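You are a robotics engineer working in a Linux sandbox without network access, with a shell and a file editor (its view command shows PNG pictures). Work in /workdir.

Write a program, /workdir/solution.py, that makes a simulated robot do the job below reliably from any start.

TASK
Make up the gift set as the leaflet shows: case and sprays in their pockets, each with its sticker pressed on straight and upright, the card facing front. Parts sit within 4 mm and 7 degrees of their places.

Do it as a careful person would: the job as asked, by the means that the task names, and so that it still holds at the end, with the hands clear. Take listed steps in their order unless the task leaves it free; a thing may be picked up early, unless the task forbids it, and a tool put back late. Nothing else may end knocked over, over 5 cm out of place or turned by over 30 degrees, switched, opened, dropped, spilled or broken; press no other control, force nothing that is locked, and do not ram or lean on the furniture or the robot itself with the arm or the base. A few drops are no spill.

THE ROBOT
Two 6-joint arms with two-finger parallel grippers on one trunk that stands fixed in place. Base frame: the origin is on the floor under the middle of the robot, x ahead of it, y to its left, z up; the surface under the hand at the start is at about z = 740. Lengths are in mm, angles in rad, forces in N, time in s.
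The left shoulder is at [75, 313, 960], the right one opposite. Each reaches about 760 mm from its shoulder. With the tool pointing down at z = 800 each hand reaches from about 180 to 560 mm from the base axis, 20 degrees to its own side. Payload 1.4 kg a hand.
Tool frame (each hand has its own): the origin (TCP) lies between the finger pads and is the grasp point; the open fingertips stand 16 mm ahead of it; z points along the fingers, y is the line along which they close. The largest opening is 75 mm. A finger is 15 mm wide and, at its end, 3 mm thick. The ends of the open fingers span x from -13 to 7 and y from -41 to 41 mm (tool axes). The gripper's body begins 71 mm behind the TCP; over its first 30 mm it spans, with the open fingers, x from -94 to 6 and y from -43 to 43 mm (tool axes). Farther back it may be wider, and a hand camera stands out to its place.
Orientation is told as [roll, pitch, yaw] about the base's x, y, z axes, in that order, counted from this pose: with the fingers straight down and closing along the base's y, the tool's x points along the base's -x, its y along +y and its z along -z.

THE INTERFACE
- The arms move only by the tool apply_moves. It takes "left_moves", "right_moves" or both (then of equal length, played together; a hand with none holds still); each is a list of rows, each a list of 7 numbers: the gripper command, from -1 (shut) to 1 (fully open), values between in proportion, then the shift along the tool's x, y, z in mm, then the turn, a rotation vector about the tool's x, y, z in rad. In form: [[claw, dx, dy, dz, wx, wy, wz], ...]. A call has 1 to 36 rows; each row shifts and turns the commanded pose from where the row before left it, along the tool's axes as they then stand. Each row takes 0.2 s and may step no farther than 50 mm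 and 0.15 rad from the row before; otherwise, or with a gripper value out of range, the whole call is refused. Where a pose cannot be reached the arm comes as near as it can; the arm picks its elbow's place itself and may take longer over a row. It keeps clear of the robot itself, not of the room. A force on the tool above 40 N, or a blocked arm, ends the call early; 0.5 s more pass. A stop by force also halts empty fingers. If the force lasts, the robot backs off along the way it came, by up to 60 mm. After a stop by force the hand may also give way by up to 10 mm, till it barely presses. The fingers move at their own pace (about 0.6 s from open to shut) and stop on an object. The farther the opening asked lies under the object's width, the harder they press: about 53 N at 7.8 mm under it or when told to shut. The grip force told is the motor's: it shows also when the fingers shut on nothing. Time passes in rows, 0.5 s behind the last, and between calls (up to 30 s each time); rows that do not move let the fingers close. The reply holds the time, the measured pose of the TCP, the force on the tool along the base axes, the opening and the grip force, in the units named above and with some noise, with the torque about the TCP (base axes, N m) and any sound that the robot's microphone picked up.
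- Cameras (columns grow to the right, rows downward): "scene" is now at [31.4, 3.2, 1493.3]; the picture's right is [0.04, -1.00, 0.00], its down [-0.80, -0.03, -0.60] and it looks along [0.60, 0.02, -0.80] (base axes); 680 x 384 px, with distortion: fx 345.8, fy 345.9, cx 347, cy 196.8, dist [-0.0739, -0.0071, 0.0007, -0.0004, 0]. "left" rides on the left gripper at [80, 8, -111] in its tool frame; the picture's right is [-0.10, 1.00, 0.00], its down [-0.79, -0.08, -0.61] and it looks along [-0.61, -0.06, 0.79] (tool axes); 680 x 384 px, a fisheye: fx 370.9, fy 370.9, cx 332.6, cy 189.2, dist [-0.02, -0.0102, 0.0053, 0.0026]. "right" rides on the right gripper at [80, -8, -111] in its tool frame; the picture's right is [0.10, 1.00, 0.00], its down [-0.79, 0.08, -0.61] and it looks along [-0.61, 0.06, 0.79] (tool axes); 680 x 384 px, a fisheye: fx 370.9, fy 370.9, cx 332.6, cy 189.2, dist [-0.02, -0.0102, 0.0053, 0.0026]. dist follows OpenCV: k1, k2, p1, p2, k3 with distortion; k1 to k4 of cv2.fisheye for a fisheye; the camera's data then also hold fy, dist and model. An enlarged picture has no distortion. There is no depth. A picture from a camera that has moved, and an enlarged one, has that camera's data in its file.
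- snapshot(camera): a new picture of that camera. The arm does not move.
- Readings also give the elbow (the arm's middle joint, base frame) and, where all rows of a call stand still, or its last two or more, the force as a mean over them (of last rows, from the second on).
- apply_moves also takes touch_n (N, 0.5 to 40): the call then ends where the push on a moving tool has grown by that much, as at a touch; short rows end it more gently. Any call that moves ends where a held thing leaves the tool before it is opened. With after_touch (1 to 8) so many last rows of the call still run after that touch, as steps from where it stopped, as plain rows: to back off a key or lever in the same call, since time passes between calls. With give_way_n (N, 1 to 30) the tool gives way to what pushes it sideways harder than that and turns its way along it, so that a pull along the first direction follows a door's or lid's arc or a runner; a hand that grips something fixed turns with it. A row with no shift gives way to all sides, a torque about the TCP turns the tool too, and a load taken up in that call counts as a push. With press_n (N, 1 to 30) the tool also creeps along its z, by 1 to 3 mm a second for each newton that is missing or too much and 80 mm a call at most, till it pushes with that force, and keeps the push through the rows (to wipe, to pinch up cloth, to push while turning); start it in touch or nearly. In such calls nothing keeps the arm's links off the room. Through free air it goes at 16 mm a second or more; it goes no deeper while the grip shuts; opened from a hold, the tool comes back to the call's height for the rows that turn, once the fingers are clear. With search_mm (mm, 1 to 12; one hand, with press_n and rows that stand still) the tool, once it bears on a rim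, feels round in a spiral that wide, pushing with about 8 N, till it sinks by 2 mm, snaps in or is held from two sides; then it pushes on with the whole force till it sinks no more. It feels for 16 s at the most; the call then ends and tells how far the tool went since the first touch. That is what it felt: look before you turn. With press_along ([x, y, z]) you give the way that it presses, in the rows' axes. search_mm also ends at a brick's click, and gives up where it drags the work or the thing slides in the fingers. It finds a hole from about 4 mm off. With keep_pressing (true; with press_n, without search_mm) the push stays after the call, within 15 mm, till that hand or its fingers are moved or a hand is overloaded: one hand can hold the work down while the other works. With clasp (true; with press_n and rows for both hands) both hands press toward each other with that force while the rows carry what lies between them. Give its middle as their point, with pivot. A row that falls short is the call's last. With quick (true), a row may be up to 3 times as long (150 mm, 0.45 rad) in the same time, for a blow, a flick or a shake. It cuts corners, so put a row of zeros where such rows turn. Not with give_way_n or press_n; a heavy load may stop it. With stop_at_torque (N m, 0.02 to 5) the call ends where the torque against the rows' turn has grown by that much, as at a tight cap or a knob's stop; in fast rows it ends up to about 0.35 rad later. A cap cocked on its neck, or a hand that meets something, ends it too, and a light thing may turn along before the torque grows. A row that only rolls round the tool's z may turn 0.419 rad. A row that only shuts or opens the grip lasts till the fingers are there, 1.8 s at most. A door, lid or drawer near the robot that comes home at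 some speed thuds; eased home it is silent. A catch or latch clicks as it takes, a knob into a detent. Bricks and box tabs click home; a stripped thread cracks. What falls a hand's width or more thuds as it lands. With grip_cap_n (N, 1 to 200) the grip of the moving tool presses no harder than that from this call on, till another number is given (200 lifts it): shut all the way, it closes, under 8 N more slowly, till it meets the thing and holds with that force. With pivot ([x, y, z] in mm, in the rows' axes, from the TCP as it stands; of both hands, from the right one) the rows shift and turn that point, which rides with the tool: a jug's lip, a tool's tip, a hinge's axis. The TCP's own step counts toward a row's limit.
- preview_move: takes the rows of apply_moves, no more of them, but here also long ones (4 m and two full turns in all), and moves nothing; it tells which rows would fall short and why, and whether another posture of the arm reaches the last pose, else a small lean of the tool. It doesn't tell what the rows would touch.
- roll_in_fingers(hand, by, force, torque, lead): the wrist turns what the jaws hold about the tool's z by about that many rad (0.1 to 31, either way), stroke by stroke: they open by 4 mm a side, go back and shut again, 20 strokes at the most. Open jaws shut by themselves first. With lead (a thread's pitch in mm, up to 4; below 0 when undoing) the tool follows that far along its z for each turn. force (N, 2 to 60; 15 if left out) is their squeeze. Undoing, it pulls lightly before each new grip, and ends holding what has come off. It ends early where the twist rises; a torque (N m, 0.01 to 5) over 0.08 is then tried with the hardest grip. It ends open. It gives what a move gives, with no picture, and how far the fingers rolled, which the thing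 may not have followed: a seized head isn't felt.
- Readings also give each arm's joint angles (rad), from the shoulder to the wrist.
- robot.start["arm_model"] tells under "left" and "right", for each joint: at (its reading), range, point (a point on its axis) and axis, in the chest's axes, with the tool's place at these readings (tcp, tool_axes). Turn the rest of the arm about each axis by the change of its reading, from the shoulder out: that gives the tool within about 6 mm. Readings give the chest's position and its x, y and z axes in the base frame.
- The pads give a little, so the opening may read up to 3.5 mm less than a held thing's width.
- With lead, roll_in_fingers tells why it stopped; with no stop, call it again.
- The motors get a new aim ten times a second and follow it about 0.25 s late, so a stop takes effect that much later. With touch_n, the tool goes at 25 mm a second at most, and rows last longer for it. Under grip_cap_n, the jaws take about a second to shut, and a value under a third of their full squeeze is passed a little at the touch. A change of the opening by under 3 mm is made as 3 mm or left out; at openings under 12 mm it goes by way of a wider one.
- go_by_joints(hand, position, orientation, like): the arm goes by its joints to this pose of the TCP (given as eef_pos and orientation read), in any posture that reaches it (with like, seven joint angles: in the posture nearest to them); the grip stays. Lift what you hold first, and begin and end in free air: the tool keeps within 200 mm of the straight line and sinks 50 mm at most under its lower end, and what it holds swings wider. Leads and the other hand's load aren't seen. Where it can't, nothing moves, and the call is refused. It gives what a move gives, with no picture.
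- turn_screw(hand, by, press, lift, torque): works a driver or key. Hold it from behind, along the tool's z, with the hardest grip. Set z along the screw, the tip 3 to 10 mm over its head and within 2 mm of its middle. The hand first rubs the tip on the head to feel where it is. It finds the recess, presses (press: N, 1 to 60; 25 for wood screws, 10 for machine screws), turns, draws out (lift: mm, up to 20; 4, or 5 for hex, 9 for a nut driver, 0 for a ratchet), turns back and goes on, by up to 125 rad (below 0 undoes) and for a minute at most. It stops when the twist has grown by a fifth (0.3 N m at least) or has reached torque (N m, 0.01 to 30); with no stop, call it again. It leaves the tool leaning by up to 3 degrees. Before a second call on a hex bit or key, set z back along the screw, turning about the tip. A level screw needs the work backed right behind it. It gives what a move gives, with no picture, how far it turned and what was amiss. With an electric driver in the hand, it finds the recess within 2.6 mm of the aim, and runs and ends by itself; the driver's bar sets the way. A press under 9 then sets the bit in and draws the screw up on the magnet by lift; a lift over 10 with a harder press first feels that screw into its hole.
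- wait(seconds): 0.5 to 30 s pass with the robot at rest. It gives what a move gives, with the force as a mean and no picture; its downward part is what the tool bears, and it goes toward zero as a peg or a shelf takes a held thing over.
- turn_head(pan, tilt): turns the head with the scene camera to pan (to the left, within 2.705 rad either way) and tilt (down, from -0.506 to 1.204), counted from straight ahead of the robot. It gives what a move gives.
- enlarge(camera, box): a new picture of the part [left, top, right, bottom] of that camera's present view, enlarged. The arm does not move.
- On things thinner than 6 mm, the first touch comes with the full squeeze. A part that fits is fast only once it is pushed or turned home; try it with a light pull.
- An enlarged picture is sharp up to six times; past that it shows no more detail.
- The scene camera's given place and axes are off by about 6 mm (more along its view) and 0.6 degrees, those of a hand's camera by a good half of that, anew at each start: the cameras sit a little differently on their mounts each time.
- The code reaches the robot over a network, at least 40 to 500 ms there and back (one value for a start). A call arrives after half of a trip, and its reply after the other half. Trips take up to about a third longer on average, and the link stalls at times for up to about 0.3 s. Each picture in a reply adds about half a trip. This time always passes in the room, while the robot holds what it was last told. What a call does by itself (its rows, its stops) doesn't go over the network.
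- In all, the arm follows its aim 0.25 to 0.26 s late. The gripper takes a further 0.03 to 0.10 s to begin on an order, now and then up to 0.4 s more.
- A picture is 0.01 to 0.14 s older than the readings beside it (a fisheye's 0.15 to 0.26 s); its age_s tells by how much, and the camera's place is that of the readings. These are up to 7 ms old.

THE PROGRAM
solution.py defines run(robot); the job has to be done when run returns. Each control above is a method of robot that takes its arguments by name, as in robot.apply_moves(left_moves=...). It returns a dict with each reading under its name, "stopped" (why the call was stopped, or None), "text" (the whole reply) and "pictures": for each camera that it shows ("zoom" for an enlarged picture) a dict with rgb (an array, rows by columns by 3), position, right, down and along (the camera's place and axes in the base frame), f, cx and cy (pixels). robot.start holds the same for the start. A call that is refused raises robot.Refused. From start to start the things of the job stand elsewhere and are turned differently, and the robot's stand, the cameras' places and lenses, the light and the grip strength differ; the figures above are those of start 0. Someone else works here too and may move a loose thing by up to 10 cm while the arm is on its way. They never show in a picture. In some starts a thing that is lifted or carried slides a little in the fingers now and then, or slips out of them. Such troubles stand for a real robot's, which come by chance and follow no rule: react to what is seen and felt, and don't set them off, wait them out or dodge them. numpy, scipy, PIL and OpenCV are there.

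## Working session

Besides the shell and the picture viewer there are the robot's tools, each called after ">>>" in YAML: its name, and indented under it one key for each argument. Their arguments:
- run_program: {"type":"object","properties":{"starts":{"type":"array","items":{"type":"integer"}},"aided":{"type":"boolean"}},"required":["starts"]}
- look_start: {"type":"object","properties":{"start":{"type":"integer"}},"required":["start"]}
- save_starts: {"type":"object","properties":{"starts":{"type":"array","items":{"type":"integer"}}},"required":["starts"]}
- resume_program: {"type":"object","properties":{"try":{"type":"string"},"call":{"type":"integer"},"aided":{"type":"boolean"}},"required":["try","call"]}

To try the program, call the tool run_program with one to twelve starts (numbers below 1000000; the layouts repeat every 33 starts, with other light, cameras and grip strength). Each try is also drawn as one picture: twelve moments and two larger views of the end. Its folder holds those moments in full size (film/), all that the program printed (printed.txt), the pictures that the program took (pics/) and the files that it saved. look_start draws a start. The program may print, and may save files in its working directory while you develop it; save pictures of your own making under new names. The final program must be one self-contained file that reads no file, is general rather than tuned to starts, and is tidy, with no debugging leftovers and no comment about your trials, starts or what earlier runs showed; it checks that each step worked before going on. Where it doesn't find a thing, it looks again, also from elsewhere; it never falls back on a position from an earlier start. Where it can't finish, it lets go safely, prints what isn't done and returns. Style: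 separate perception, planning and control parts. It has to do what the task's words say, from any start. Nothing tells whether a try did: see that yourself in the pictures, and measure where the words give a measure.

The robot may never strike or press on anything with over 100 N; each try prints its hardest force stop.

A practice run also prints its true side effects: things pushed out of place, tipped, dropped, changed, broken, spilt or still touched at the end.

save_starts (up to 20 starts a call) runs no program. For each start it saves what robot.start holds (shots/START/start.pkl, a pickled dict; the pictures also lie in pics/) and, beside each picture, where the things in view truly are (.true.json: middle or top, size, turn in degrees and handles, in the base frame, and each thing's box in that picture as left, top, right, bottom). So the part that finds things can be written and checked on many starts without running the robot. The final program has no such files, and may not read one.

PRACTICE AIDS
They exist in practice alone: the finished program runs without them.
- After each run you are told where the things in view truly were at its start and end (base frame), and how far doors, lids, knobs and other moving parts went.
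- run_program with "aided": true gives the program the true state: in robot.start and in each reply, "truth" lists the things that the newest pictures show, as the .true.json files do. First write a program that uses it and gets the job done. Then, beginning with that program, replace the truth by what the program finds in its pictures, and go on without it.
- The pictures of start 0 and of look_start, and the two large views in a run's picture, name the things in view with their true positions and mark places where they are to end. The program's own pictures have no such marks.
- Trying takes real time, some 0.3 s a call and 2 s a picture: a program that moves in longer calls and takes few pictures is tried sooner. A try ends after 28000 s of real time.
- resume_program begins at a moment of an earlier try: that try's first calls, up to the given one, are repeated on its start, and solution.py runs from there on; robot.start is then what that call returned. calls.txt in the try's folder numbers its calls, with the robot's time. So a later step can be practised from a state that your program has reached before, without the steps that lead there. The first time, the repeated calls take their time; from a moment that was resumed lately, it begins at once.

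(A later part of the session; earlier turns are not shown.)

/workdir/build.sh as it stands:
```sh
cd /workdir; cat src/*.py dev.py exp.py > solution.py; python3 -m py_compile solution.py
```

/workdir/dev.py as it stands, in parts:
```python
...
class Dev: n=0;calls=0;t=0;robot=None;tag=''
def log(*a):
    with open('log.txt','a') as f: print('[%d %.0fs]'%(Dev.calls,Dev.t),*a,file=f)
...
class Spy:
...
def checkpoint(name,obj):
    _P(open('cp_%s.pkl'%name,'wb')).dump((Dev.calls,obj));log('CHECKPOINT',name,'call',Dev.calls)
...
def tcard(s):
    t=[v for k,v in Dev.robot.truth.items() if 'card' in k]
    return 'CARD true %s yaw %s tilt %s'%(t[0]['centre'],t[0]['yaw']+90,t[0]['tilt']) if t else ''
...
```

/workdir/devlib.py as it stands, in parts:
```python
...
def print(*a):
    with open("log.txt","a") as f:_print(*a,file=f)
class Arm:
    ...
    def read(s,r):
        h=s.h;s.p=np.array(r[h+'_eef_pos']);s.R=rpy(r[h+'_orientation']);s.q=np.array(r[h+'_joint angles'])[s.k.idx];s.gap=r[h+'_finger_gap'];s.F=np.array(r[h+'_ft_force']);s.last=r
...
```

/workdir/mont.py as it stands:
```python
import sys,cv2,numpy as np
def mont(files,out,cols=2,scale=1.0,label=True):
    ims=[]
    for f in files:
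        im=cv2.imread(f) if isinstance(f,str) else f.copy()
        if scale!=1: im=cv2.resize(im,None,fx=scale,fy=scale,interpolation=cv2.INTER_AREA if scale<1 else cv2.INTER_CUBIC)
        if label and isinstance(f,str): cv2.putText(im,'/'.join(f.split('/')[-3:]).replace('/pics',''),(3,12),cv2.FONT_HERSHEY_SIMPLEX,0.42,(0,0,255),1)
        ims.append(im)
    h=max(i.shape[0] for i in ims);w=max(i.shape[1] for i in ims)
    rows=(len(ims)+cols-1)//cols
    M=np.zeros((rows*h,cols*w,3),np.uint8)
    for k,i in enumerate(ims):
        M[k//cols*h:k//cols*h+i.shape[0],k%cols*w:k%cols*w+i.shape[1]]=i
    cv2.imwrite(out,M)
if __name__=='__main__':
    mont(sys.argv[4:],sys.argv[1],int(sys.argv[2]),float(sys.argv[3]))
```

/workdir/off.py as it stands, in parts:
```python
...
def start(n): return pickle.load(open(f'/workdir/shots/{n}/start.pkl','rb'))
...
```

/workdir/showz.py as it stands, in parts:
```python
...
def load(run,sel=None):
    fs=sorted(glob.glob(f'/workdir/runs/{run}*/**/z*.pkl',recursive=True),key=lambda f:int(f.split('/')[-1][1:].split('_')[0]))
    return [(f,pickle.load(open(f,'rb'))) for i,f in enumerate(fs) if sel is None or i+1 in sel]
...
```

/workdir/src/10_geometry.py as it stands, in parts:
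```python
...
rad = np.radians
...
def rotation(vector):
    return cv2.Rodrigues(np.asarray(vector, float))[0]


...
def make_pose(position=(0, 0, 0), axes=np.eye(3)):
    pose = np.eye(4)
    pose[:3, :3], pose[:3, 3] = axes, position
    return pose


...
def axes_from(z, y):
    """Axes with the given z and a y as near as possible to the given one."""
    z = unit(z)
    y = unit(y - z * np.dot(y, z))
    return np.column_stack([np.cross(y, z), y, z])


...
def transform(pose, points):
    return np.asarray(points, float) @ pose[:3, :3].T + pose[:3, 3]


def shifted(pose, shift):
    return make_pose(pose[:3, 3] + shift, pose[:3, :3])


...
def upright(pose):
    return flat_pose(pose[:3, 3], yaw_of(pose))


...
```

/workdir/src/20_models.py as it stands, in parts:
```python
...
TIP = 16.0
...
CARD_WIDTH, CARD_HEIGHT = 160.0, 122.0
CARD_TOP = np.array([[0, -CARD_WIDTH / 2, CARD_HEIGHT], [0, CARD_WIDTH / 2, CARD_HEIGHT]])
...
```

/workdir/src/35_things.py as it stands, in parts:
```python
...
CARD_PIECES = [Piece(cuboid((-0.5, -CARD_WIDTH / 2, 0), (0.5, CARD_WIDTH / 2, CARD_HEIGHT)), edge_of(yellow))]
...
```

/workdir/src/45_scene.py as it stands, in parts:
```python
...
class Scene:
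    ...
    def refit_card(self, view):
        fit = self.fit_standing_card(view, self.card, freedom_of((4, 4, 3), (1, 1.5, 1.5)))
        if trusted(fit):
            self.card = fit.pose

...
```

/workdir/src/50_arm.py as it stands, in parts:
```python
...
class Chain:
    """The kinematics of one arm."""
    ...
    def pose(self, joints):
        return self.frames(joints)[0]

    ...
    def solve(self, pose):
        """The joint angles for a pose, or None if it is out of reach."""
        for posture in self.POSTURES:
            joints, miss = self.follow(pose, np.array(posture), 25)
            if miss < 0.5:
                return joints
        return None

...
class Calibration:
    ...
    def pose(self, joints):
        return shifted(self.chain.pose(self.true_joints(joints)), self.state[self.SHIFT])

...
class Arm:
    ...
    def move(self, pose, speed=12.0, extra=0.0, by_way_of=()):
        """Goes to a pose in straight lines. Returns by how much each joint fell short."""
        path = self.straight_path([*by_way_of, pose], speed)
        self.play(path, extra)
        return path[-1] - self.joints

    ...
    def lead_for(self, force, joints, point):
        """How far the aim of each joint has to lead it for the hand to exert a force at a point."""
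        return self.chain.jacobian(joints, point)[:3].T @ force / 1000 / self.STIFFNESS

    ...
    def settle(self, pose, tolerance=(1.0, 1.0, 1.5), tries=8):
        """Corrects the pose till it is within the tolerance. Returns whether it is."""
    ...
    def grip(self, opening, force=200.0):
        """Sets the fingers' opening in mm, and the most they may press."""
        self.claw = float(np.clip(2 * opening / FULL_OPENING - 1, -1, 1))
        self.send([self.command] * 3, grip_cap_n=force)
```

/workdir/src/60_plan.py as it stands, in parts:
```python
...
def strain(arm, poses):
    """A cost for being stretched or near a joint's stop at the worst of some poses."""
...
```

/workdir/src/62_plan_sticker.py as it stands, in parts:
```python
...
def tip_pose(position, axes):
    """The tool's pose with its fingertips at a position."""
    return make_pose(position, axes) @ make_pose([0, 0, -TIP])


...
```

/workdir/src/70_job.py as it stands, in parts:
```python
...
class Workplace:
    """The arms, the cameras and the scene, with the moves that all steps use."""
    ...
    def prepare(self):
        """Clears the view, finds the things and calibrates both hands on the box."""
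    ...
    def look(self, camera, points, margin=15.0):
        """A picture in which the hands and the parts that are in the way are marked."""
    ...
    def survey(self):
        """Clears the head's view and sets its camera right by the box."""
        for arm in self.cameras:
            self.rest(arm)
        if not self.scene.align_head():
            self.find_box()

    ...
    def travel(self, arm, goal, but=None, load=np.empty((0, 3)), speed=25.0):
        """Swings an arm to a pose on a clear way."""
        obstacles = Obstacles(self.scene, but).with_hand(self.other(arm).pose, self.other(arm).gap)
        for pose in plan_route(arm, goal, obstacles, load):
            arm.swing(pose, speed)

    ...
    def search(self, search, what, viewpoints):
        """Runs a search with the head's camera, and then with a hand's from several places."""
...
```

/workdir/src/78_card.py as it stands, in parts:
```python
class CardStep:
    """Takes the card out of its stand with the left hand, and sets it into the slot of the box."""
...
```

```bash
cd /workdir; ls runs | tail -30; ls start0/pics; cat clog.sh lg.sh
```

```text
057_start5
057_start6
057_start9
058_start10
058_start13
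058_start14
058_start5
058_start6
058_start9
059_start10
059_start5
059_start6
060_start10
060_start13
060_start14
060_start5
060_start6
060_start9
061_start0
061_start1
061_start10
061_start11
061_start12
061_start15
061_start16
061_start2
061_start4
061_start5
061_start7
061_start8
000_left.json
000_left.png
000_right.json
000_right.png
000_scene.json
000_scene.png
sh lg.sh $1 "${2:-PLAN|NUDGE|TROUBLE|END|look_at_load CARD}" 170 | sed 's/CARD true//; s/\.0\b//g; s/NUDGE//; s/ [0-9]*s\]/]/; s/ el 0.*//; s/ el 1.*//; s/ nudge//; s/,//g; s/the left arm was stopped: stopped in row . (left hand): //; s/; the commanded.*//'
# lg.sh RUN pattern
grep -E "$2" runs/$1*/log.txt | sed 's/^runs\/[0-9]*_start//; s/\/log.txt//; s/  */ /g; s/\[ /[/g' | cut -c1-${3:-170}
```

View /workdir/start0/pics/000_scene.png

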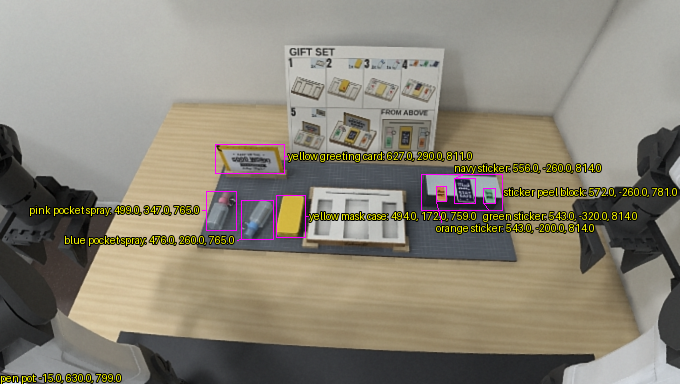

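```bash
cd /workdir && for s in 0 2 15 4 7 8 10; do echo "== $s"; grep -E "draw_out|take_up|fetch" runs/061_start$s/moves.txt | cut -c1-150 | sed 's/  */ /g' | head -9; done; python3 - <<'E'
import pickle,numpy as np
np.set_printoptions(precision=2,suppress=True)
s=pickle.load(open('shots/0/start.pkl','rb'))
m=s['arm_model']['left']
for k in('at','range','point','axis','tcp'): print(k,np.array(m[k]).tolist())
E
```

```text
== 0
464 l draw_out to [649.2 331.5 851.7] len 27.9 err [-2. -0.9 -5.2] [0.5 0.6 0.4]deg F [11.3 5. -3.2] gap 17.5
465 l draw_out to [649.2 331.5 857.7] len 11.4 err [ -3.9 0.5 -11.3] [ 0.7 0.6 -0.2]deg F [-5.4 -2.7 -1.5] gap 16.2
466 l draw_out to [649.2 331.5 863.7] len 17.8 err [ -3.1 0.8 -13.2] [0.4 1.3 0.3]deg F [-11. -5.2 -1.1] gap 16.2
468 l take_up to [653.2 331.5 833.7] len 42.3 err [ 2.5 -0.5 5.7] [ 0.3 -1.1 -0.1]deg F [-2.5 -1.3 0.3] gap 11.9
471 l fetch to [624.2 331.5 875.7] len 53.9 err [ 0.6 1.7 -1.8] [0. 0.1 0. ]deg F [ 6.4 3.1 -0.1] gap 0.0
== 2
366 l draw_out to [627.9 391.6 852.4] len 27.7 err [ -3.2 2.1 -22.2] [0.9 2.6 0.3]deg F [ 9.3 3.8 -7. ] gap 22.0
367 l draw_out to [627.9 391.6 858.4] len 28.5 err [ -1.4 -1.1 -13.7] [ 1. 1.9 -0.1]deg F [ 1.2 1.3 -2.8] gap 21.7
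368 l draw_out to [627.9 391.6 864.4] len 19.8 err [-0.7 -1.5 -9.8] [ 0.6 1.8 -0.2]deg F [-8.4 -5.3 -2.8] gap 21.4
369 l draw_out to [627.9 391.6 870.4] len 15.9 err [-0.8 -1.5 -8.3] [ 0.7 1.3 -0. ]deg F [ 5.2 1.4 -2.2] gap 21.4
370 l take_up to [631.9 391.6 834.4] len 28.1 err [-6.1 -2.8 8.7] [-2.1 1.2 -0.6]deg F [3.3 2.4 2.4] gap 20.5
374 l draw_out to [627.9 391.6 852.4] len 11.2 err [-2.2 -4.3 -4.9] [ 0.2 1. -0.6]deg F [10.6 6.8 -2.4] gap 20.1
375 l draw_out to [627.9 391.6 858.4] len 12.0 err [-0.7 -3.2 -0.1] [ 0.2 0.8 -0.5]deg F [ 3.7 2.8 -1.3] gap 20.1
376 l draw_out to [627.9 391.6 864.4] len 6.9 err [-1.2 -3.2 -2.3] [ 0.1 1.1 -0.5]deg F [-1.8 -0.6 -2.1] gap 19.8
378 l take_up to [631.9 391.6 834.4] len 43.8 err [16.3 3.7 43.8] [ 0.8 -7.9 -0.6]deg F [ 0.6 -0.1 7.7] gap 13.0
== 15
374 l draw_out to [637.4 355. 841.4] len 25.0 err [ -7.8 -1.6 -18.1] [ 0.4 1.9 -0.2]deg F [ 1.5 2.1 -3.7] gap 20.7
375 l draw_out to [637.4 355. 847.4] len 25.4 err [-3.6 -0.2 -7.3] [ 0.6 1.2 -0. ]deg F [ 8.8 5. -3.7] gap 20.7
376 l draw_out to [637.4 355. 853.4] len 13.8 err [ -3.4 -0.2 -12.8] [0.2 1.9 0.3]deg F [ 1.5 2. -2.1] gap 20.7
377 l draw_out to [637.4 355. 859.4] len 19.1 err [ -4. -1.1 -13.6] [0.2 2. 0.3]deg F [-9.2 -4.4 -2.6] gap 20.5
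378 l take_up to [641.4 355. 823.4] len 23.9 err [-4.9 -3.2 8.2] [-2.5 0.6 -0.5]deg F [-2.2 1.5 2. ] gap 20.9
382 l draw_out to [637.4 355. 841.4] len 13.6 err [-4.6 -2.7 -9. ] [-0.8 0.4 -0.3]deg F [ 2.5 1.2 -4.4] gap 20.5
383 l draw_out to [637.4 355. 847.4] len 15.9 err [-3.3 -1. -9.3] [-0.1 1.1 0.2]deg F [ 5.8 3.5 -3.8] gap 20.7
384 l draw_out to [637.4 355. 853.4] len 15.6 err [-1.6 -0.4 -6. ] [ 0.3 0.6 -0.2]deg F [ 9.5 4.4 -4. ] gap 20.5
385 l draw_out to [637.4 355. 859.4] len 12.1 err [ -3.7 -1.1 -12.2] [-0.1 1.2 0.2]deg F [-4.1 -1.9 -1.2] gap 20.2
== 4
375 l draw_out to [637.3 332.8 852.8] len 27.3 err [ -2.2 1.3 -20.6] [1.6 0.9 0.2]deg F [-2. -1.6 -5.1] gap 15.6
377 l take_up to [641.3 332.8 834.8] len 32.5 err [2. 0.8 3.1] [ 0.2 -0.9 0. ]deg F [2. 0.4 0.4] gap 9.2
380 l fetch to [612.3 332.8 876.8] len 51.0 err [-0.7 -0.5 -3.2] [ 0.2 0.4 -0. ]deg F [ 7.7 2.7 -0.4] gap 0.4
== 7
376 l draw_out to [632.4 351.4 852.8] len 28.8 err [ -4. 1.5 -11.7] [1.9 0.9 0.3]deg F [-5.1 0.2 -1.2] gap 12.9
378 l take_up to [636.4 351.4 834.8] len 28.8 err [ 4.2 3.9 11.4] [-0.4 -1.6 0.4]deg F [0.8 1.6 2.1] gap 5.4
381 l fetch to [607.4 351.4 876.8] len 45.9 err [-1. 0.3 -2.4] [-0.3 -0.2 -0.2]deg F [11.6 4.5 -1.3] gap 0.6
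== 8
388 l draw_out to [644.8 333. 852.7] len 32.0 err [-9.9 -1.1 -4.2] [ 1.2 0.6 -2.2]deg F [-7.8 -3.3 -3. ] gap 9.0
389 l draw_out to [644.8 333. 858.7] len 14.3 err [-8.5 -1. -9.4] [ 0.8 1.1 -1.7]deg F [10.4 7.5 1.2] gap 9.0
392 l take_up to [648.8 333. 834.7] len 42.2 err [0.6 0.4 0.6] [ 0.1 -0.5 -0.3]deg F [-1.8 0.5 1.1] gap 8.0
395 l fetch to [619.8 333. 876.7] len 53.9 err [-1. 0.9 -3.4] [-0.2 0.4 -0. ]deg F [ 8.2 2.8 -0.8] gap 0.4
== 10
378 l draw_out to [652. 384. 851.9] len 30.1 err [-3.3 0.7 -3.2] [0.7 1.1 0. ]deg F [-3.5 -0.6 -2.9] gap 17.0
379 l draw_out to [652. 384. 857.9] len 9.7 err [-3.4 0.7 -7. ] [0.6 1.3 0.1]deg F [-8.4 -4.1 -2.1] gap 16.8
380 l draw_out to [652. 384. 863.9] len 13.4 err [-3.2 0.5 -3.5] [0.7 1. 0.2]deg F [ 0.5 0.3 -1.7] gap 16.8
382 l take_up to [656. 384. 833.9] len 43.9 err [-1.1 -1.6 -3. ] [-0.2 -0.1 -0.4]deg F [-7.1 -4.3 -0.8] gap 12.2
385 l fetch to [627. 384. 875.9] len 51.7 err [-1.5 1.1 -3.9] [-0.2 0.5 0.2]deg F [ 7.2 4.8 -0.3] gap 0.3
at [-0.70616, 0.06912, 0.0, 1.67534, 1.38387, 1.57656, -0.7018]
range [[-2.58309, 3.01942], [-1.53589, 2.05949], [0.0, 0.0], [0.03491, 3.05433], [-1.53589, 1.53589], [0.03491, 3.10669], [-2.05949, 2.05949]]
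point [[60.0, 300.0, -40.9], [75.2, 313.0, 0.0], [75.2, 313.0, 0.0], [89.1, 324.8, 263.4], [280.6, 488.1, 280.2], [311.4, 514.4, 206.7], [281.6, 489.2, 170.9]]
axis [[0.0, 0.0, -1.0], [-0.6489, 0.7609, 0.0], [0.0, 0.0, 0.0], [-0.6489, 0.7609, 0.0], [-0.6489, 0.7609, 0.0], [0.7608, 0.6489, 0.0133], [-0.0064, -0.013, 0.9999]]
tcp [238.4, 490.7, 39.6]
```

```bash
cd /workdir && cat > t33.py <<'E'
import pickle,glob,numpy as np
exec(''.join(open(f).read() for f in sorted(glob.glob('src/*.py'))))
np.set_printoptions(precision=2,suppress=True,linewidth=200)
s=pickle.load(open('shots/0/start.pkl','rb'))
ch=Chain(s['arm_model']['left'],np.array(s['chest position']))
def g(lean,tilt,flip,b=9,y=0):
    axes=rotation(-Y*rad(tilt))@axes_from(rotation(-X*rad(lean))@-Z,-X*flip)
    return tip_pose([0,y,122-b],axes)
for x in(615,630,645):
  for sy in(-50,0,50):
    for lean in(-10,0,10):
      out=[]
      for tilt in range(8,32,3):
        j=ch.solve(make_pose([x,290+sy,750+20])@g(lean,tilt,1))
        out.append('  - ' if j is None else '%.2f'%j[2])
      if lean==0 or x==630: print(x,sy,lean,' '.join(out),'' if j is None else j)
E
python3 t33.py
```

```text
615 -50 0   -    -  0.69 0.88 1.03 1.15 1.27 1.37 [0.03 0.68 1.37 0.59 1.59 1.6 ]
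615 0 0   -    -  0.67 0.87 1.02 1.15 1.26 1.36 [-0.07  0.68  1.36  0.59  1.54  1.51]
615 50 0   -    -  0.56 0.79 0.96 1.09 1.21 1.31 [-0.18  0.71  1.31  0.62  1.48  1.41]
630 -50 -10   -    -    -  0.61 0.83 0.99 1.12 1.24 [0.1  0.74 1.24 0.67 1.79 1.66]
630 -50 0   -    -    -  0.67 0.87 1.02 1.15 1.26 [0.03 0.74 1.26 0.64 1.59 1.6 ]
630 -50 10   -    -    -  0.67 0.87 1.01 1.13 1.24 [-0.03  0.77  1.24  0.63  1.38  1.54]
630 0 -10   -    -    -  0.67 0.88 1.03 1.16 1.27 [-0.    0.73  1.27  0.64  1.74  1.57]
630 0 0   -    -    -  0.66 0.86 1.01 1.14 1.25 [-0.07  0.75  1.25  0.64  1.54  1.51]
630 0 10   -    -    -  0.57 0.80 0.96 1.09 1.20 [-0.13  0.8   1.2   0.67  1.33  1.45]
630 50 -10   -    -    -  0.65 0.86 1.01 1.14 1.26 [-0.11  0.73  1.26  0.63  1.69  1.48]
630 50 0   -    -    -  0.54 0.78 0.95 1.09 1.20 [-0.17  0.77  1.2   0.67  1.49  1.42]
630 50 10   -    -    -    -  0.64 0.84 0.98 1.11 [-0.23  0.85  1.11  0.73  1.29  1.36]
645 -50 0   -    -    -    -  0.66 0.86 1.01 1.14 [0.03 0.81 1.14 0.69 1.59 1.6 ]
645 0 0   -    -    -    -  0.64 0.85 1.00 1.13 [-0.07  0.81  1.13  0.69  1.54  1.51]
645 50 0   -    -    -    -  0.52 0.77 0.94 1.08 [-0.17  0.84  1.08  0.72  1.49  1.42]
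```

```bash
cd /workdir && cat > exp.py <<'E'
VARIANTS={0:(10,8,8.),1:(10,12,8.),2:(16,8,8.),3:(16,12,8.),4:(25,8,8.),5:(25,12,8.)}
def draw_grasp(tilt,bite):
    axes=rotation(-Y*rad(tilt))@axes_from(-Z,-X)
    return tip_pose([bite/2*np.tan(rad(tilt)),0,CARD_HEIGHT-bite],axes)
def note(S,what,tool):
    s=S.arm;N=Dev.robot.last['left_finger_force']
    S.workplace.head.look(transform(S.scene.card,CARD_PIECES[0].corners),50)
    log('NUDGE',what,tcard(S),'err',(s.pose-tool)[:3,3].round(1),'gap',s.gap,'N',N)
def run(robot):
    st=int(os.getcwd().split("_start")[1].split("_")[0]);cap,bite,speed=VARIANTS[ORDER.index(st)%6]
    robot=Spy(robot);W=Workplace(robot);W.prepare();S=CardStep(W);checkpoint('card',W)
    arm,scene=W.left,W.scene
    W.survey();W.search(scene.search_card,'card',[])
    tilt=min(range(14,32),key=lambda t:t/8+strain(arm,[shifted(upright(scene.card),Z*30)@draw_grasp(t,bite)]))
    grasp=draw_grasp(tilt,bite);log('PLAN',cap,bite,speed,'tilt',tilt)
    W.travel(arm,shifted(upright(scene.card)@grasp,[-15,0,45]));arm.grip(40)
    for h in(18,0):
        scene.refit_card(W.look(S.camera,transform(scene.card,CARD_TOP),30))
        tool=upright(scene.card)@grasp;arm.move(shifted(tool,Z*h),6.0)
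    arm.settle(tool,(3,5,1.5),6);note(S,'at',tool)
    arm.grip(0,cap);note(S,'shut',tool)
    push=cap*bite/140;foot=scene.card[:3,3]
    try:
        for h in(0,4):
            arm.move(shifted(tool,[2,0,h]),4.0,arm.lead_for(X*push,arm.joints,foot));note(S,'h%d p%.1f'%(h,push),tool)
            push+=0.7*(tool[0,3]+2-arm.pose[0,3])/9
        for h in(30,):
            arm.move(shifted(tool,[2,0,h]),speed,arm.lead_for(X*push,arm.joints,foot));note(S,'h%d p%.1f'%(h,push),tool)
    except Trouble: note(S,'stop',tool)
    if arm.gap<1.5:
        arm.grip(0);arm.move(shifted(tool,[-60,0,50]),6.0)
    note(S,'END',tool);W.cameras[arm].look(transform(arm.pose,[Z*TIP]),40)
ORDER=[0,1,2,3,4,5,6,7,8,10,11,15]
E
sh build.sh
```

```text
(no output)
```

>>> run_program:
  starts: [0,1,2,3,4,5]
  aided: true

```text
start 0: the program crashed; ended at 70 s after 59 calls; force stops 0; side effects: gift card is still touched; gift card does not stay where it was left; picture: runs/062_start0/film.png
truly, at the start (base frame, mm): yellow mask case middle [494.0, 172.0, 759.0], turned 89.0 degrees; pink pocket spray middle [499.0, 347.0, 765.0], turned -95.0 degrees; blue pocket spray middle [476.0, 260.0, 765.0], turned 73.0 degrees; navy sticker middle [556.0, -260.0, 814.0], turned -90.0 degrees; green sticker middle [543.0, -320.0, 814.0], turned -90.0 degrees; orange sticker middle [543.0, -200.0, 814.0], turned -90.0 degrees; yellow greeting card middle [627.0, 290.0, 811.0], turned -90.0 degrees; pen pot middle [-15.0, 630.0, 799.0], turned 180.0 degrees; sticker peel block middle [572.0, -260.0, 781.0], turned -90.0 degrees
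truly, at the end (base frame, mm): yellow mask case middle [494.0, 172.0, 759.0], turned 89.0 degrees; pink pocket spray middle [499.0, 347.0, 765.0], turned -95.0 degrees; blue pocket spray middle [476.0, 260.0, 765.0], turned 73.0 degrees; navy sticker middle [556.0, -260.0, 814.0], turned -90.0 degrees; green sticker middle [543.0, -320.0, 814.0], turned -90.0 degrees; orange sticker middle [543.0, -200.0, 814.0], turned -90.0 degrees; yellow greeting card middle [628.0, 293.0, 823.0], turned -90.0 degrees; gift set board middle [545.0, 5.0, 753.0], turned -90.0 degrees; gift box middle [500.0, 5.0, 760.0], turned -90.0 degrees; gift set leaflet middle [815.0, 2.0, 873.0], turned -89.0 degrees; sticker peel block middle [572.0, -260.0, 781.0], turned -90.0 degrees
Traceback (most recent call last):
  File "solution.py", line 2135, in run
    note(S,'END',tool);W.cameras[arm].look(transform(arm.pose,[Z*TIP]),40)
    ~~~~^^^^^^^^^^^^^^
  File "solution.py", line 2109, in note
    s=S.arm;N=Dev.robot.last['left_finger_force']
              ~~~~~~~~~~~~~~^^^^^^^^^^^^^^^^^^^^^
KeyError: 'left_finger_force'

start 1: the program ran to its end; ended at 80 s after 66 calls; force stops 0; side effects: none; picture: runs/062_start1/film.png
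truly, at the start (base frame, mm): yellow mask case middle [490.0, 142.0, 759.0], turned -88.0 degrees; pink pocket spray middle [480.0, 334.0, 765.0], turned 9.0 degrees; blue pocket spray middle [496.0, 219.0, 765.0], turned -86.0 degrees; navy sticker middle [556.0, -310.0, 814.0], turned -90.0 degrees; green sticker middle [543.0, -370.0, 814.0], turned -90.0 degrees; orange sticker middle [543.0, -250.0, 814.0], turned -90.0 degrees; yellow greeting card middle [628.0, 240.0, 811.0], turned -90.0 degrees; gift box middle [500.0, -45.0, 760.0], turned -90.0 degrees; sticker peel block middle [572.0, -310.0, 781.0], turned -90.0 degrees; gift set board middle [545.0, -45.0, 753.0], turned -90.0 degrees
truly, at the end (base frame, mm): yellow mask case middle [490.0, 142.0, 759.0], turned -88.0 degrees; pink pocket spray middle [480.0, 334.0, 765.0], turned 9.0 degrees; blue pocket spray middle [496.0, 219.0, 765.0], turned -86.0 degrees; navy sticker middle [556.0, -310.0, 814.0], turned -90.0 degrees; green sticker middle [543.0, -370.0, 814.0], turned -90.0 degrees; orange sticker middle [543.0, -250.0, 814.0], turned -90.0 degrees; yellow greeting card middle [657.0, 242.0, 761.0], turned -91.0 degrees; gift set board middle [545.0, -45.0, 753.0], turned -90.0 degrees; gift box middle [500.0, -45.0, 760.0], turned -90.0 degrees; sticker peel block middle [572.0, -310.0, 781.0], turned -90.0 degrees; gift set leaflet middle [807.0, -84.0, 873.0], turned -89.0 degrees

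start 2: the program crashed; ended at 68 s after 58 calls; force stops 0; side effects: gift card is still touched; picture: runs/062_start2/film.png
truly, at the start (base frame, mm): yellow mask case middle [490.0, 242.0, 759.0], turned -88.0 degrees; pink pocket spray middle [517.0, 426.0, 765.0], turned -17.0 degrees; blue pocket spray middle [496.0, 319.0, 765.0], turned -86.0 degrees; navy sticker middle [556.0, -210.0, 814.0], turned -90.0 degrees; green sticker middle [543.0, -270.0, 814.0], turned -90.0 degrees; orange sticker middle [543.0, -150.0, 814.0], turned -90.0 degrees; yellow greeting card middle [628.0, 340.0, 811.0], turned -90.0 degrees; pen pot middle [-15.0, 680.0, 799.0], turned 180.0 degrees; sticker peel block middle [572.0, -210.0, 781.0], turned -90.0 degrees
truly, at the end (base frame, mm): yellow mask case middle [486.0, 242.0, 759.0], turned -88.0 degrees; pink pocket spray middle [512.0, 426.0, 765.0], turned -17.0 degrees; blue pocket spray middle [491.0, 320.0, 765.0], turned -86.0 degrees; navy sticker middle [555.0, -209.0, 814.0], turned -90.0 degrees; green sticker middle [542.0, -269.0, 814.0], turned -90.0 degrees; orange sticker middle [542.0, -149.0, 814.0], turned -90.0 degrees; yellow greeting card middle [619.0, 341.0, 812.0], turned -90.0 degrees; gift set board middle [542.0, 56.0, 753.0], turned -90.0 degrees; gift box middle [497.0, 55.0, 760.0], turned -90.0 degrees; gift set leaflet middle [813.0, -4.0, 873.0], turned -91.0 degrees; sticker peel block middle [571.0, -209.0, 781.0], turned -90.0 degrees
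Traceback (most recent call last):
  File "solution.py", line 2135, in run
    note(S,'END',tool);W.cameras[arm].look(transform(arm.pose,[Z*TIP]),40)
    ~~~~^^^^^^^^^^^^^^
  File "solution.py", line 2109, in note
    s=S.arm;N=Dev.robot.last['left_finger_force']
              ~~~~~~~~~~~~~~^^^^^^^^^^^^^^^^^^^^^
KeyError: 'left_finger_force'

start 3: the program crashed; ended at 68 s after 59 calls; force stops 0; side effects: gift card is still touched; picture: runs/062_start3/film.png
truly, at the start (base frame, mm): yellow mask case middle [490.0, 192.0, 759.0], turned -88.0 degrees; pink pocket spray middle [499.0, 347.0, 765.0], turned -95.0 degrees; blue pocket spray middle [496.0, 269.0, 765.0], turned -86.0 degrees; navy sticker middle [556.0, -260.0, 814.0], turned -90.0 degrees; green sticker middle [543.0, -320.0, 814.0], turned -90.0 degrees; orange sticker middle [543.0, -200.0, 814.0], turned -90.0 degrees; yellow greeting card middle [628.0, 290.0, 811.0], turned -90.0 degrees; sticker peel block middle [572.0, -260.0, 781.0], turned -90.0 degrees; gift box middle [500.0, 5.0, 760.0], turned -90.0 degrees; gift set board middle [545.0, 5.0, 753.0], turned -90.0 degrees
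truly, at the end (base frame, mm): yellow mask case middle [489.0, 192.0, 759.0], turned -88.0 degrees; pink pocket spray middle [499.0, 347.0, 765.0], turned -95.0 degrees; blue pocket spray middle [495.0, 269.0, 765.0], turned -86.0 degrees; navy sticker middle [556.0, -260.0, 814.0], turned -90.0 degrees; green sticker middle [543.0, -320.0, 814.0], turned -90.0 degrees; orange sticker middle [543.0, -200.0, 814.0], turned -90.0 degrees; yellow greeting card middle [621.0, 289.0, 814.0], turned -90.0 degrees; gift set board middle [545.0, 5.0, 753.0], turned -90.0 degrees; gift set leaflet middle [820.0, 50.0, 873.0], turned -88.0 degrees; gift box middle [500.0, 5.0, 760.0], turned -90.0 degrees; sticker peel block middle [572.0, -260.0, 781.0], turned -90.0 degrees
Traceback (most recent call last):
  File "solution.py", line 2135, in run
    note(S,'END',tool);W.cameras[arm].look(transform(arm.pose,[Z*TIP]),40)
    ~~~~^^^^^^^^^^^^^^
  File "solution.py", line 2109, in note
    s=S.arm;N=Dev.robot.last['left_finger_force']
              ~~~~~~~~~~~~~~^^^^^^^^^^^^^^^^^^^^^
KeyError: 'left_finger_force'

start 4: the program ran to its end; ended at 74 s after 64 calls; force stops 0; side effects: gift card is still touched; picture: runs/062_start4/film.png
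truly, at the start (base frame, mm): yellow mask case middle [490.0, 192.0, 759.0], turned -88.0 degrees; pink pocket spray middle [499.0, 347.0, 765.0], turned -95.0 degrees; blue pocket spray middle [496.0, 269.0, 765.0], turned -86.0 degrees; navy sticker middle [556.0, -260.0, 814.0], turned -90.0 degrees; green sticker middle [543.0, -320.0, 814.0], turned -90.0 degrees; orange sticker middle [543.0, -200.0, 814.0], turned -90.0 degrees; yellow greeting card middle [628.0, 290.0, 811.0], turned -90.0 degrees; pen pot middle [-15.0, 630.0, 799.0], turned 180.0 degrees; sticker peel block middle [572.0, -260.0, 781.0], turned -90.0 degrees
truly, at the end (base frame, mm): yellow mask case middle [490.0, 192.0, 759.0], turned -88.0 degrees; pink pocket spray middle [500.0, 347.0, 765.0], turned -95.0 degrees; blue pocket spray middle [496.0, 269.0, 765.0], turned -86.0 degrees; navy sticker middle [556.0, -260.0, 814.0], turned -90.0 degrees; green sticker middle [543.0, -320.0, 814.0], turned -90.0 degrees; orange sticker middle [543.0, -200.0, 814.0], turned -90.0 degrees; yellow greeting card middle [588.0, 290.0, 859.0], turned -90.0 degrees; gift set board middle [545.0, 5.0, 753.0], turned -90.0 degrees; gift box middle [500.0, 5.0, 760.0], turned -90.0 degrees; gift set leaflet middle [809.0, 10.0, 873.0], turned -89.0 degrees; sticker peel block middle [572.0, -260.0, 781.0], turned -90.0 degrees

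start 5: the program crashed; ended at 84 s after 59 calls; force stops 0; side effects: gift card is still touched; picture: runs/062_start5/film.png
truly, at the start (base frame, mm): yellow mask case middle [490.0, 142.0, 759.0], turned -88.0 degrees; pink pocket spray middle [503.0, 337.0, 765.0], turned 28.0 degrees; blue pocket spray middle [496.0, 219.0, 765.0], turned -86.0 degrees; navy sticker middle [556.0, -310.0, 814.0], turned -90.0 degrees; green sticker middle [543.0, -370.0, 814.0], turned -90.0 degrees; orange sticker middle [543.0, -250.0, 814.0], turned -90.0 degrees; yellow greeting card middle [628.0, 240.0, 811.0], turned -90.0 degrees; pen pot middle [-15.0, 580.0, 799.0], turned 180.0 degrees; sticker peel block middle [572.0, -310.0, 781.0], turned -90.0 degrees
truly, at the end (base frame, mm): yellow mask case middle [490.0, 142.0, 759.0], turned -88.0 degrees; pink pocket spray middle [503.0, 337.0, 765.0], turned 28.0 degrees; blue pocket spray middle [496.0, 219.0, 765.0], turned -86.0 degrees; navy sticker middle [556.0, -310.0, 814.0], turned -90.0 degrees; green sticker middle [543.0, -370.0, 814.0], turned -90.0 degrees; orange sticker middle [543.0, -250.0, 814.0], turned -90.0 degrees; yellow greeting card middle [623.0, 240.0, 812.0], turned -90.0 degrees; gift set board middle [545.0, -45.0, 753.0], turned -90.0 degrees; gift box middle [500.0, -45.0, 760.0], turned -90.0 degrees; gift set leaflet middle [811.0, -62.0, 873.0], turned -89.0 degrees; sticker peel block middle [572.0, -310.0, 781.0], turned -90.0 degrees
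Traceback (most recent call last):
  File "solution.py", line 2135, in run
    note(S,'END',tool);W.cameras[arm].look(transform(arm.pose,[Z*TIP]),40)
    ~~~~^^^^^^^^^^^^^^
  File "solution.py", line 2109, in note
    s=S.arm;N=Dev.robot.last['left_finger_force']
              ~~~~~~~~~~~~~~^^^^^^^^^^^^^^^^^^^^^
KeyError: 'left_finger_force'
```

```bash
cd /workdir && sh clog.sh 062 'PLAN|NUDGE|TROUBLE'
```

```text
0:[42] PLAN 10 8 8 tilt 23
0:[51]  at  [627 290 811] yaw 0 tilt 3 err [-0.6 -0.1 0. ] gap 39.9 N 0.1
0:[53]  shut  [625 290 811] yaw 0 tilt 6 err [-9.4 -0.9 -5.1] gap 5.3 N 11.8
0:[55]  h0 p0.6  [626 290 811] yaw 0 tilt 5 err [-6.4 -1.6 -4.6] gap 5.6 N 14
0:[57]  h4 p1.2  [625 290 811] yaw 0 tilt 5 err [-6.9 -1.6 -2.7] gap 5.6 N 12.7
0:[59]  h30 p1.9  [628 293 823] yaw 0 tilt 3 err [-2.8 1.3 12.4] gap 5.6 N 13.6
1:[42] PLAN 10 12 8 tilt 21
1:[53]  at  [628 240 811] yaw 0 tilt 3 err [0.8 0.4 1. ] gap 40.1 N 0
1:[55]  shut  [626 240 811] yaw 0 tilt 4 err [-4.9 0.6 -4.6] gap 6.3 N 12.9
1:[57]  h0 p0.9  [626 240 811] yaw 0 tilt 4 err [-4.8 0.6 -3.9] gap 5.9 N 10.6
1:[59]  h4 p1.4  [626 240 812] yaw 0 tilt 4 err [-4.8 0.6 -2.7] gap 5.9 N 10.3
1:[60] TROUBLE the held thing left the tool
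1:[61]  stop  [657 242 761] yaw -1 tilt 71 err [14.5 -0.1 38.7] gap 0 N 32.9
1:[64]  END  [657 242 761] yaw -1 tilt 71 err [-59. -0.9 49.5] gap 0 N 33.3
2:[42] PLAN 16 8 8 tilt 25
2:[50]  at  [628 340 811] yaw 0 tilt 3 err [-0.2 -0.6 -1.3] gap 40 N 0
2:[52]  shut  [627 340 811] yaw 0 tilt 3 err [-0.2 -2. -0.8] gap 6.5 N 15.1
2:[54]  h0 p0.9  [626 340 811] yaw 0 tilt 4 err [-1. -2.1 0.1] gap 6.2 N 12.2
2:[56]  h4 p1.1  [626 340 811] yaw 0 tilt 4 err [-0.6 -2. 1.1] gap 6.2 N 12.3
2:[58]  h30 p1.4  [619 341 812] yaw 0 tilt 7 err [-10.2 -1.3 4.1] gap 3.7 N 21
3:[42] PLAN 16 12 8 tilt 21
3:[51]  at  [628 290 811] yaw 0 tilt 3 err [-0.3 0.1 -0.5] gap 40 N 0.2
3:[53]  shut  [629 290 811] yaw 0 tilt 2 err [0.8 1.3 0.9] gap 6.7 N 12.4
3:[55]  h0 p1.4  [629 289 811] yaw 0 tilt 2 err [1.6 1.9 2.1] gap 6.5 N 10.5
3:[57]  h4 p1.4  [629 289 811] yaw 0 tilt 2 err [1.5 1.9 2.5] gap 6.5 N 10.4
3:[59]  h30 p1.4  [621 289 814] yaw 0 tilt 8 err [-10.6 1.8 7.6] gap 2.9 N 19.4
4:[43] PLAN 25 8 8 tilt 20
4:[52]  at  [628 290 811] yaw 0 tilt 3 err [-0. -0.8 -0.1] gap 40 N 0
4:[54]  shut  [628 290 811] yaw 0 tilt 2 err [-3. -0.3 0.7] gap 3.7 N 21.3
4:[56]  h0 p1.4  [627 290 811] yaw 0 tilt 3 err [-4.1 -0.3 1.6] gap 3 N 28.6
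4:[58]  h4 p1.9  [628 290 811] yaw 0 tilt 3 err [-3.5 -0.4 2.2] gap 3.1 N 29.3
4:[60]  h30 p2.3  [671 292 845] yaw 1 tilt 23 err [18.2 1.2 33.3] gap 0.2 N 57.1
4:[63]  END  [588 290 859] yaw 0 tilt 20 err [-61.2 0.5 48.4] gap 0.2 N 57.4
5:[42] PLAN 25 12 8 tilt 20
5:[51]  at  [628 240 811] yaw 0 tilt 3 err [-1.8 -1.2 -0.6] gap 40 N 0.1
5:[53]  shut  [624 240 811] yaw 0 tilt 6 err [-7.5 -1.5 -0.3] gap 4 N 23.3
5:[55]  h0 p2.1  [625 240 811] yaw 0 tilt 5 err [-5.5 -1.5 0.5] gap 4.3 N 23.7
5:[57]  h4 p2.7  [625 240 811] yaw 0 tilt 5 err [-5.1 -1.5 0.8] gap 4.3 N 23.7
5:[59]  h30 p3.3  [623 240 812] yaw 0 tilt 8 err [-8.9 -1.2 4.3] gap 2.5 N 27.6
```

```bash
cd /workdir; ls runs/062_start4/v*.png | tail -10; python3 -c "import mujoco" ; python3 mont.py pics/a.png 2 1.0 $(ls runs/062_start4/v*.png | tail -2) $(ls runs/062_start1/v*.png | tail -2)
```

```text
runs/062_start4/v027.png
runs/062_start4/v028.png
runs/062_start4/v029.png
runs/062_start4/v030.png
runs/062_start4/v031.png
runs/062_start4/v032.png
runs/062_start4/v033.png
runs/062_start4/v034.png
runs/062_start4/v035.png
runs/062_start4/v036.png
```

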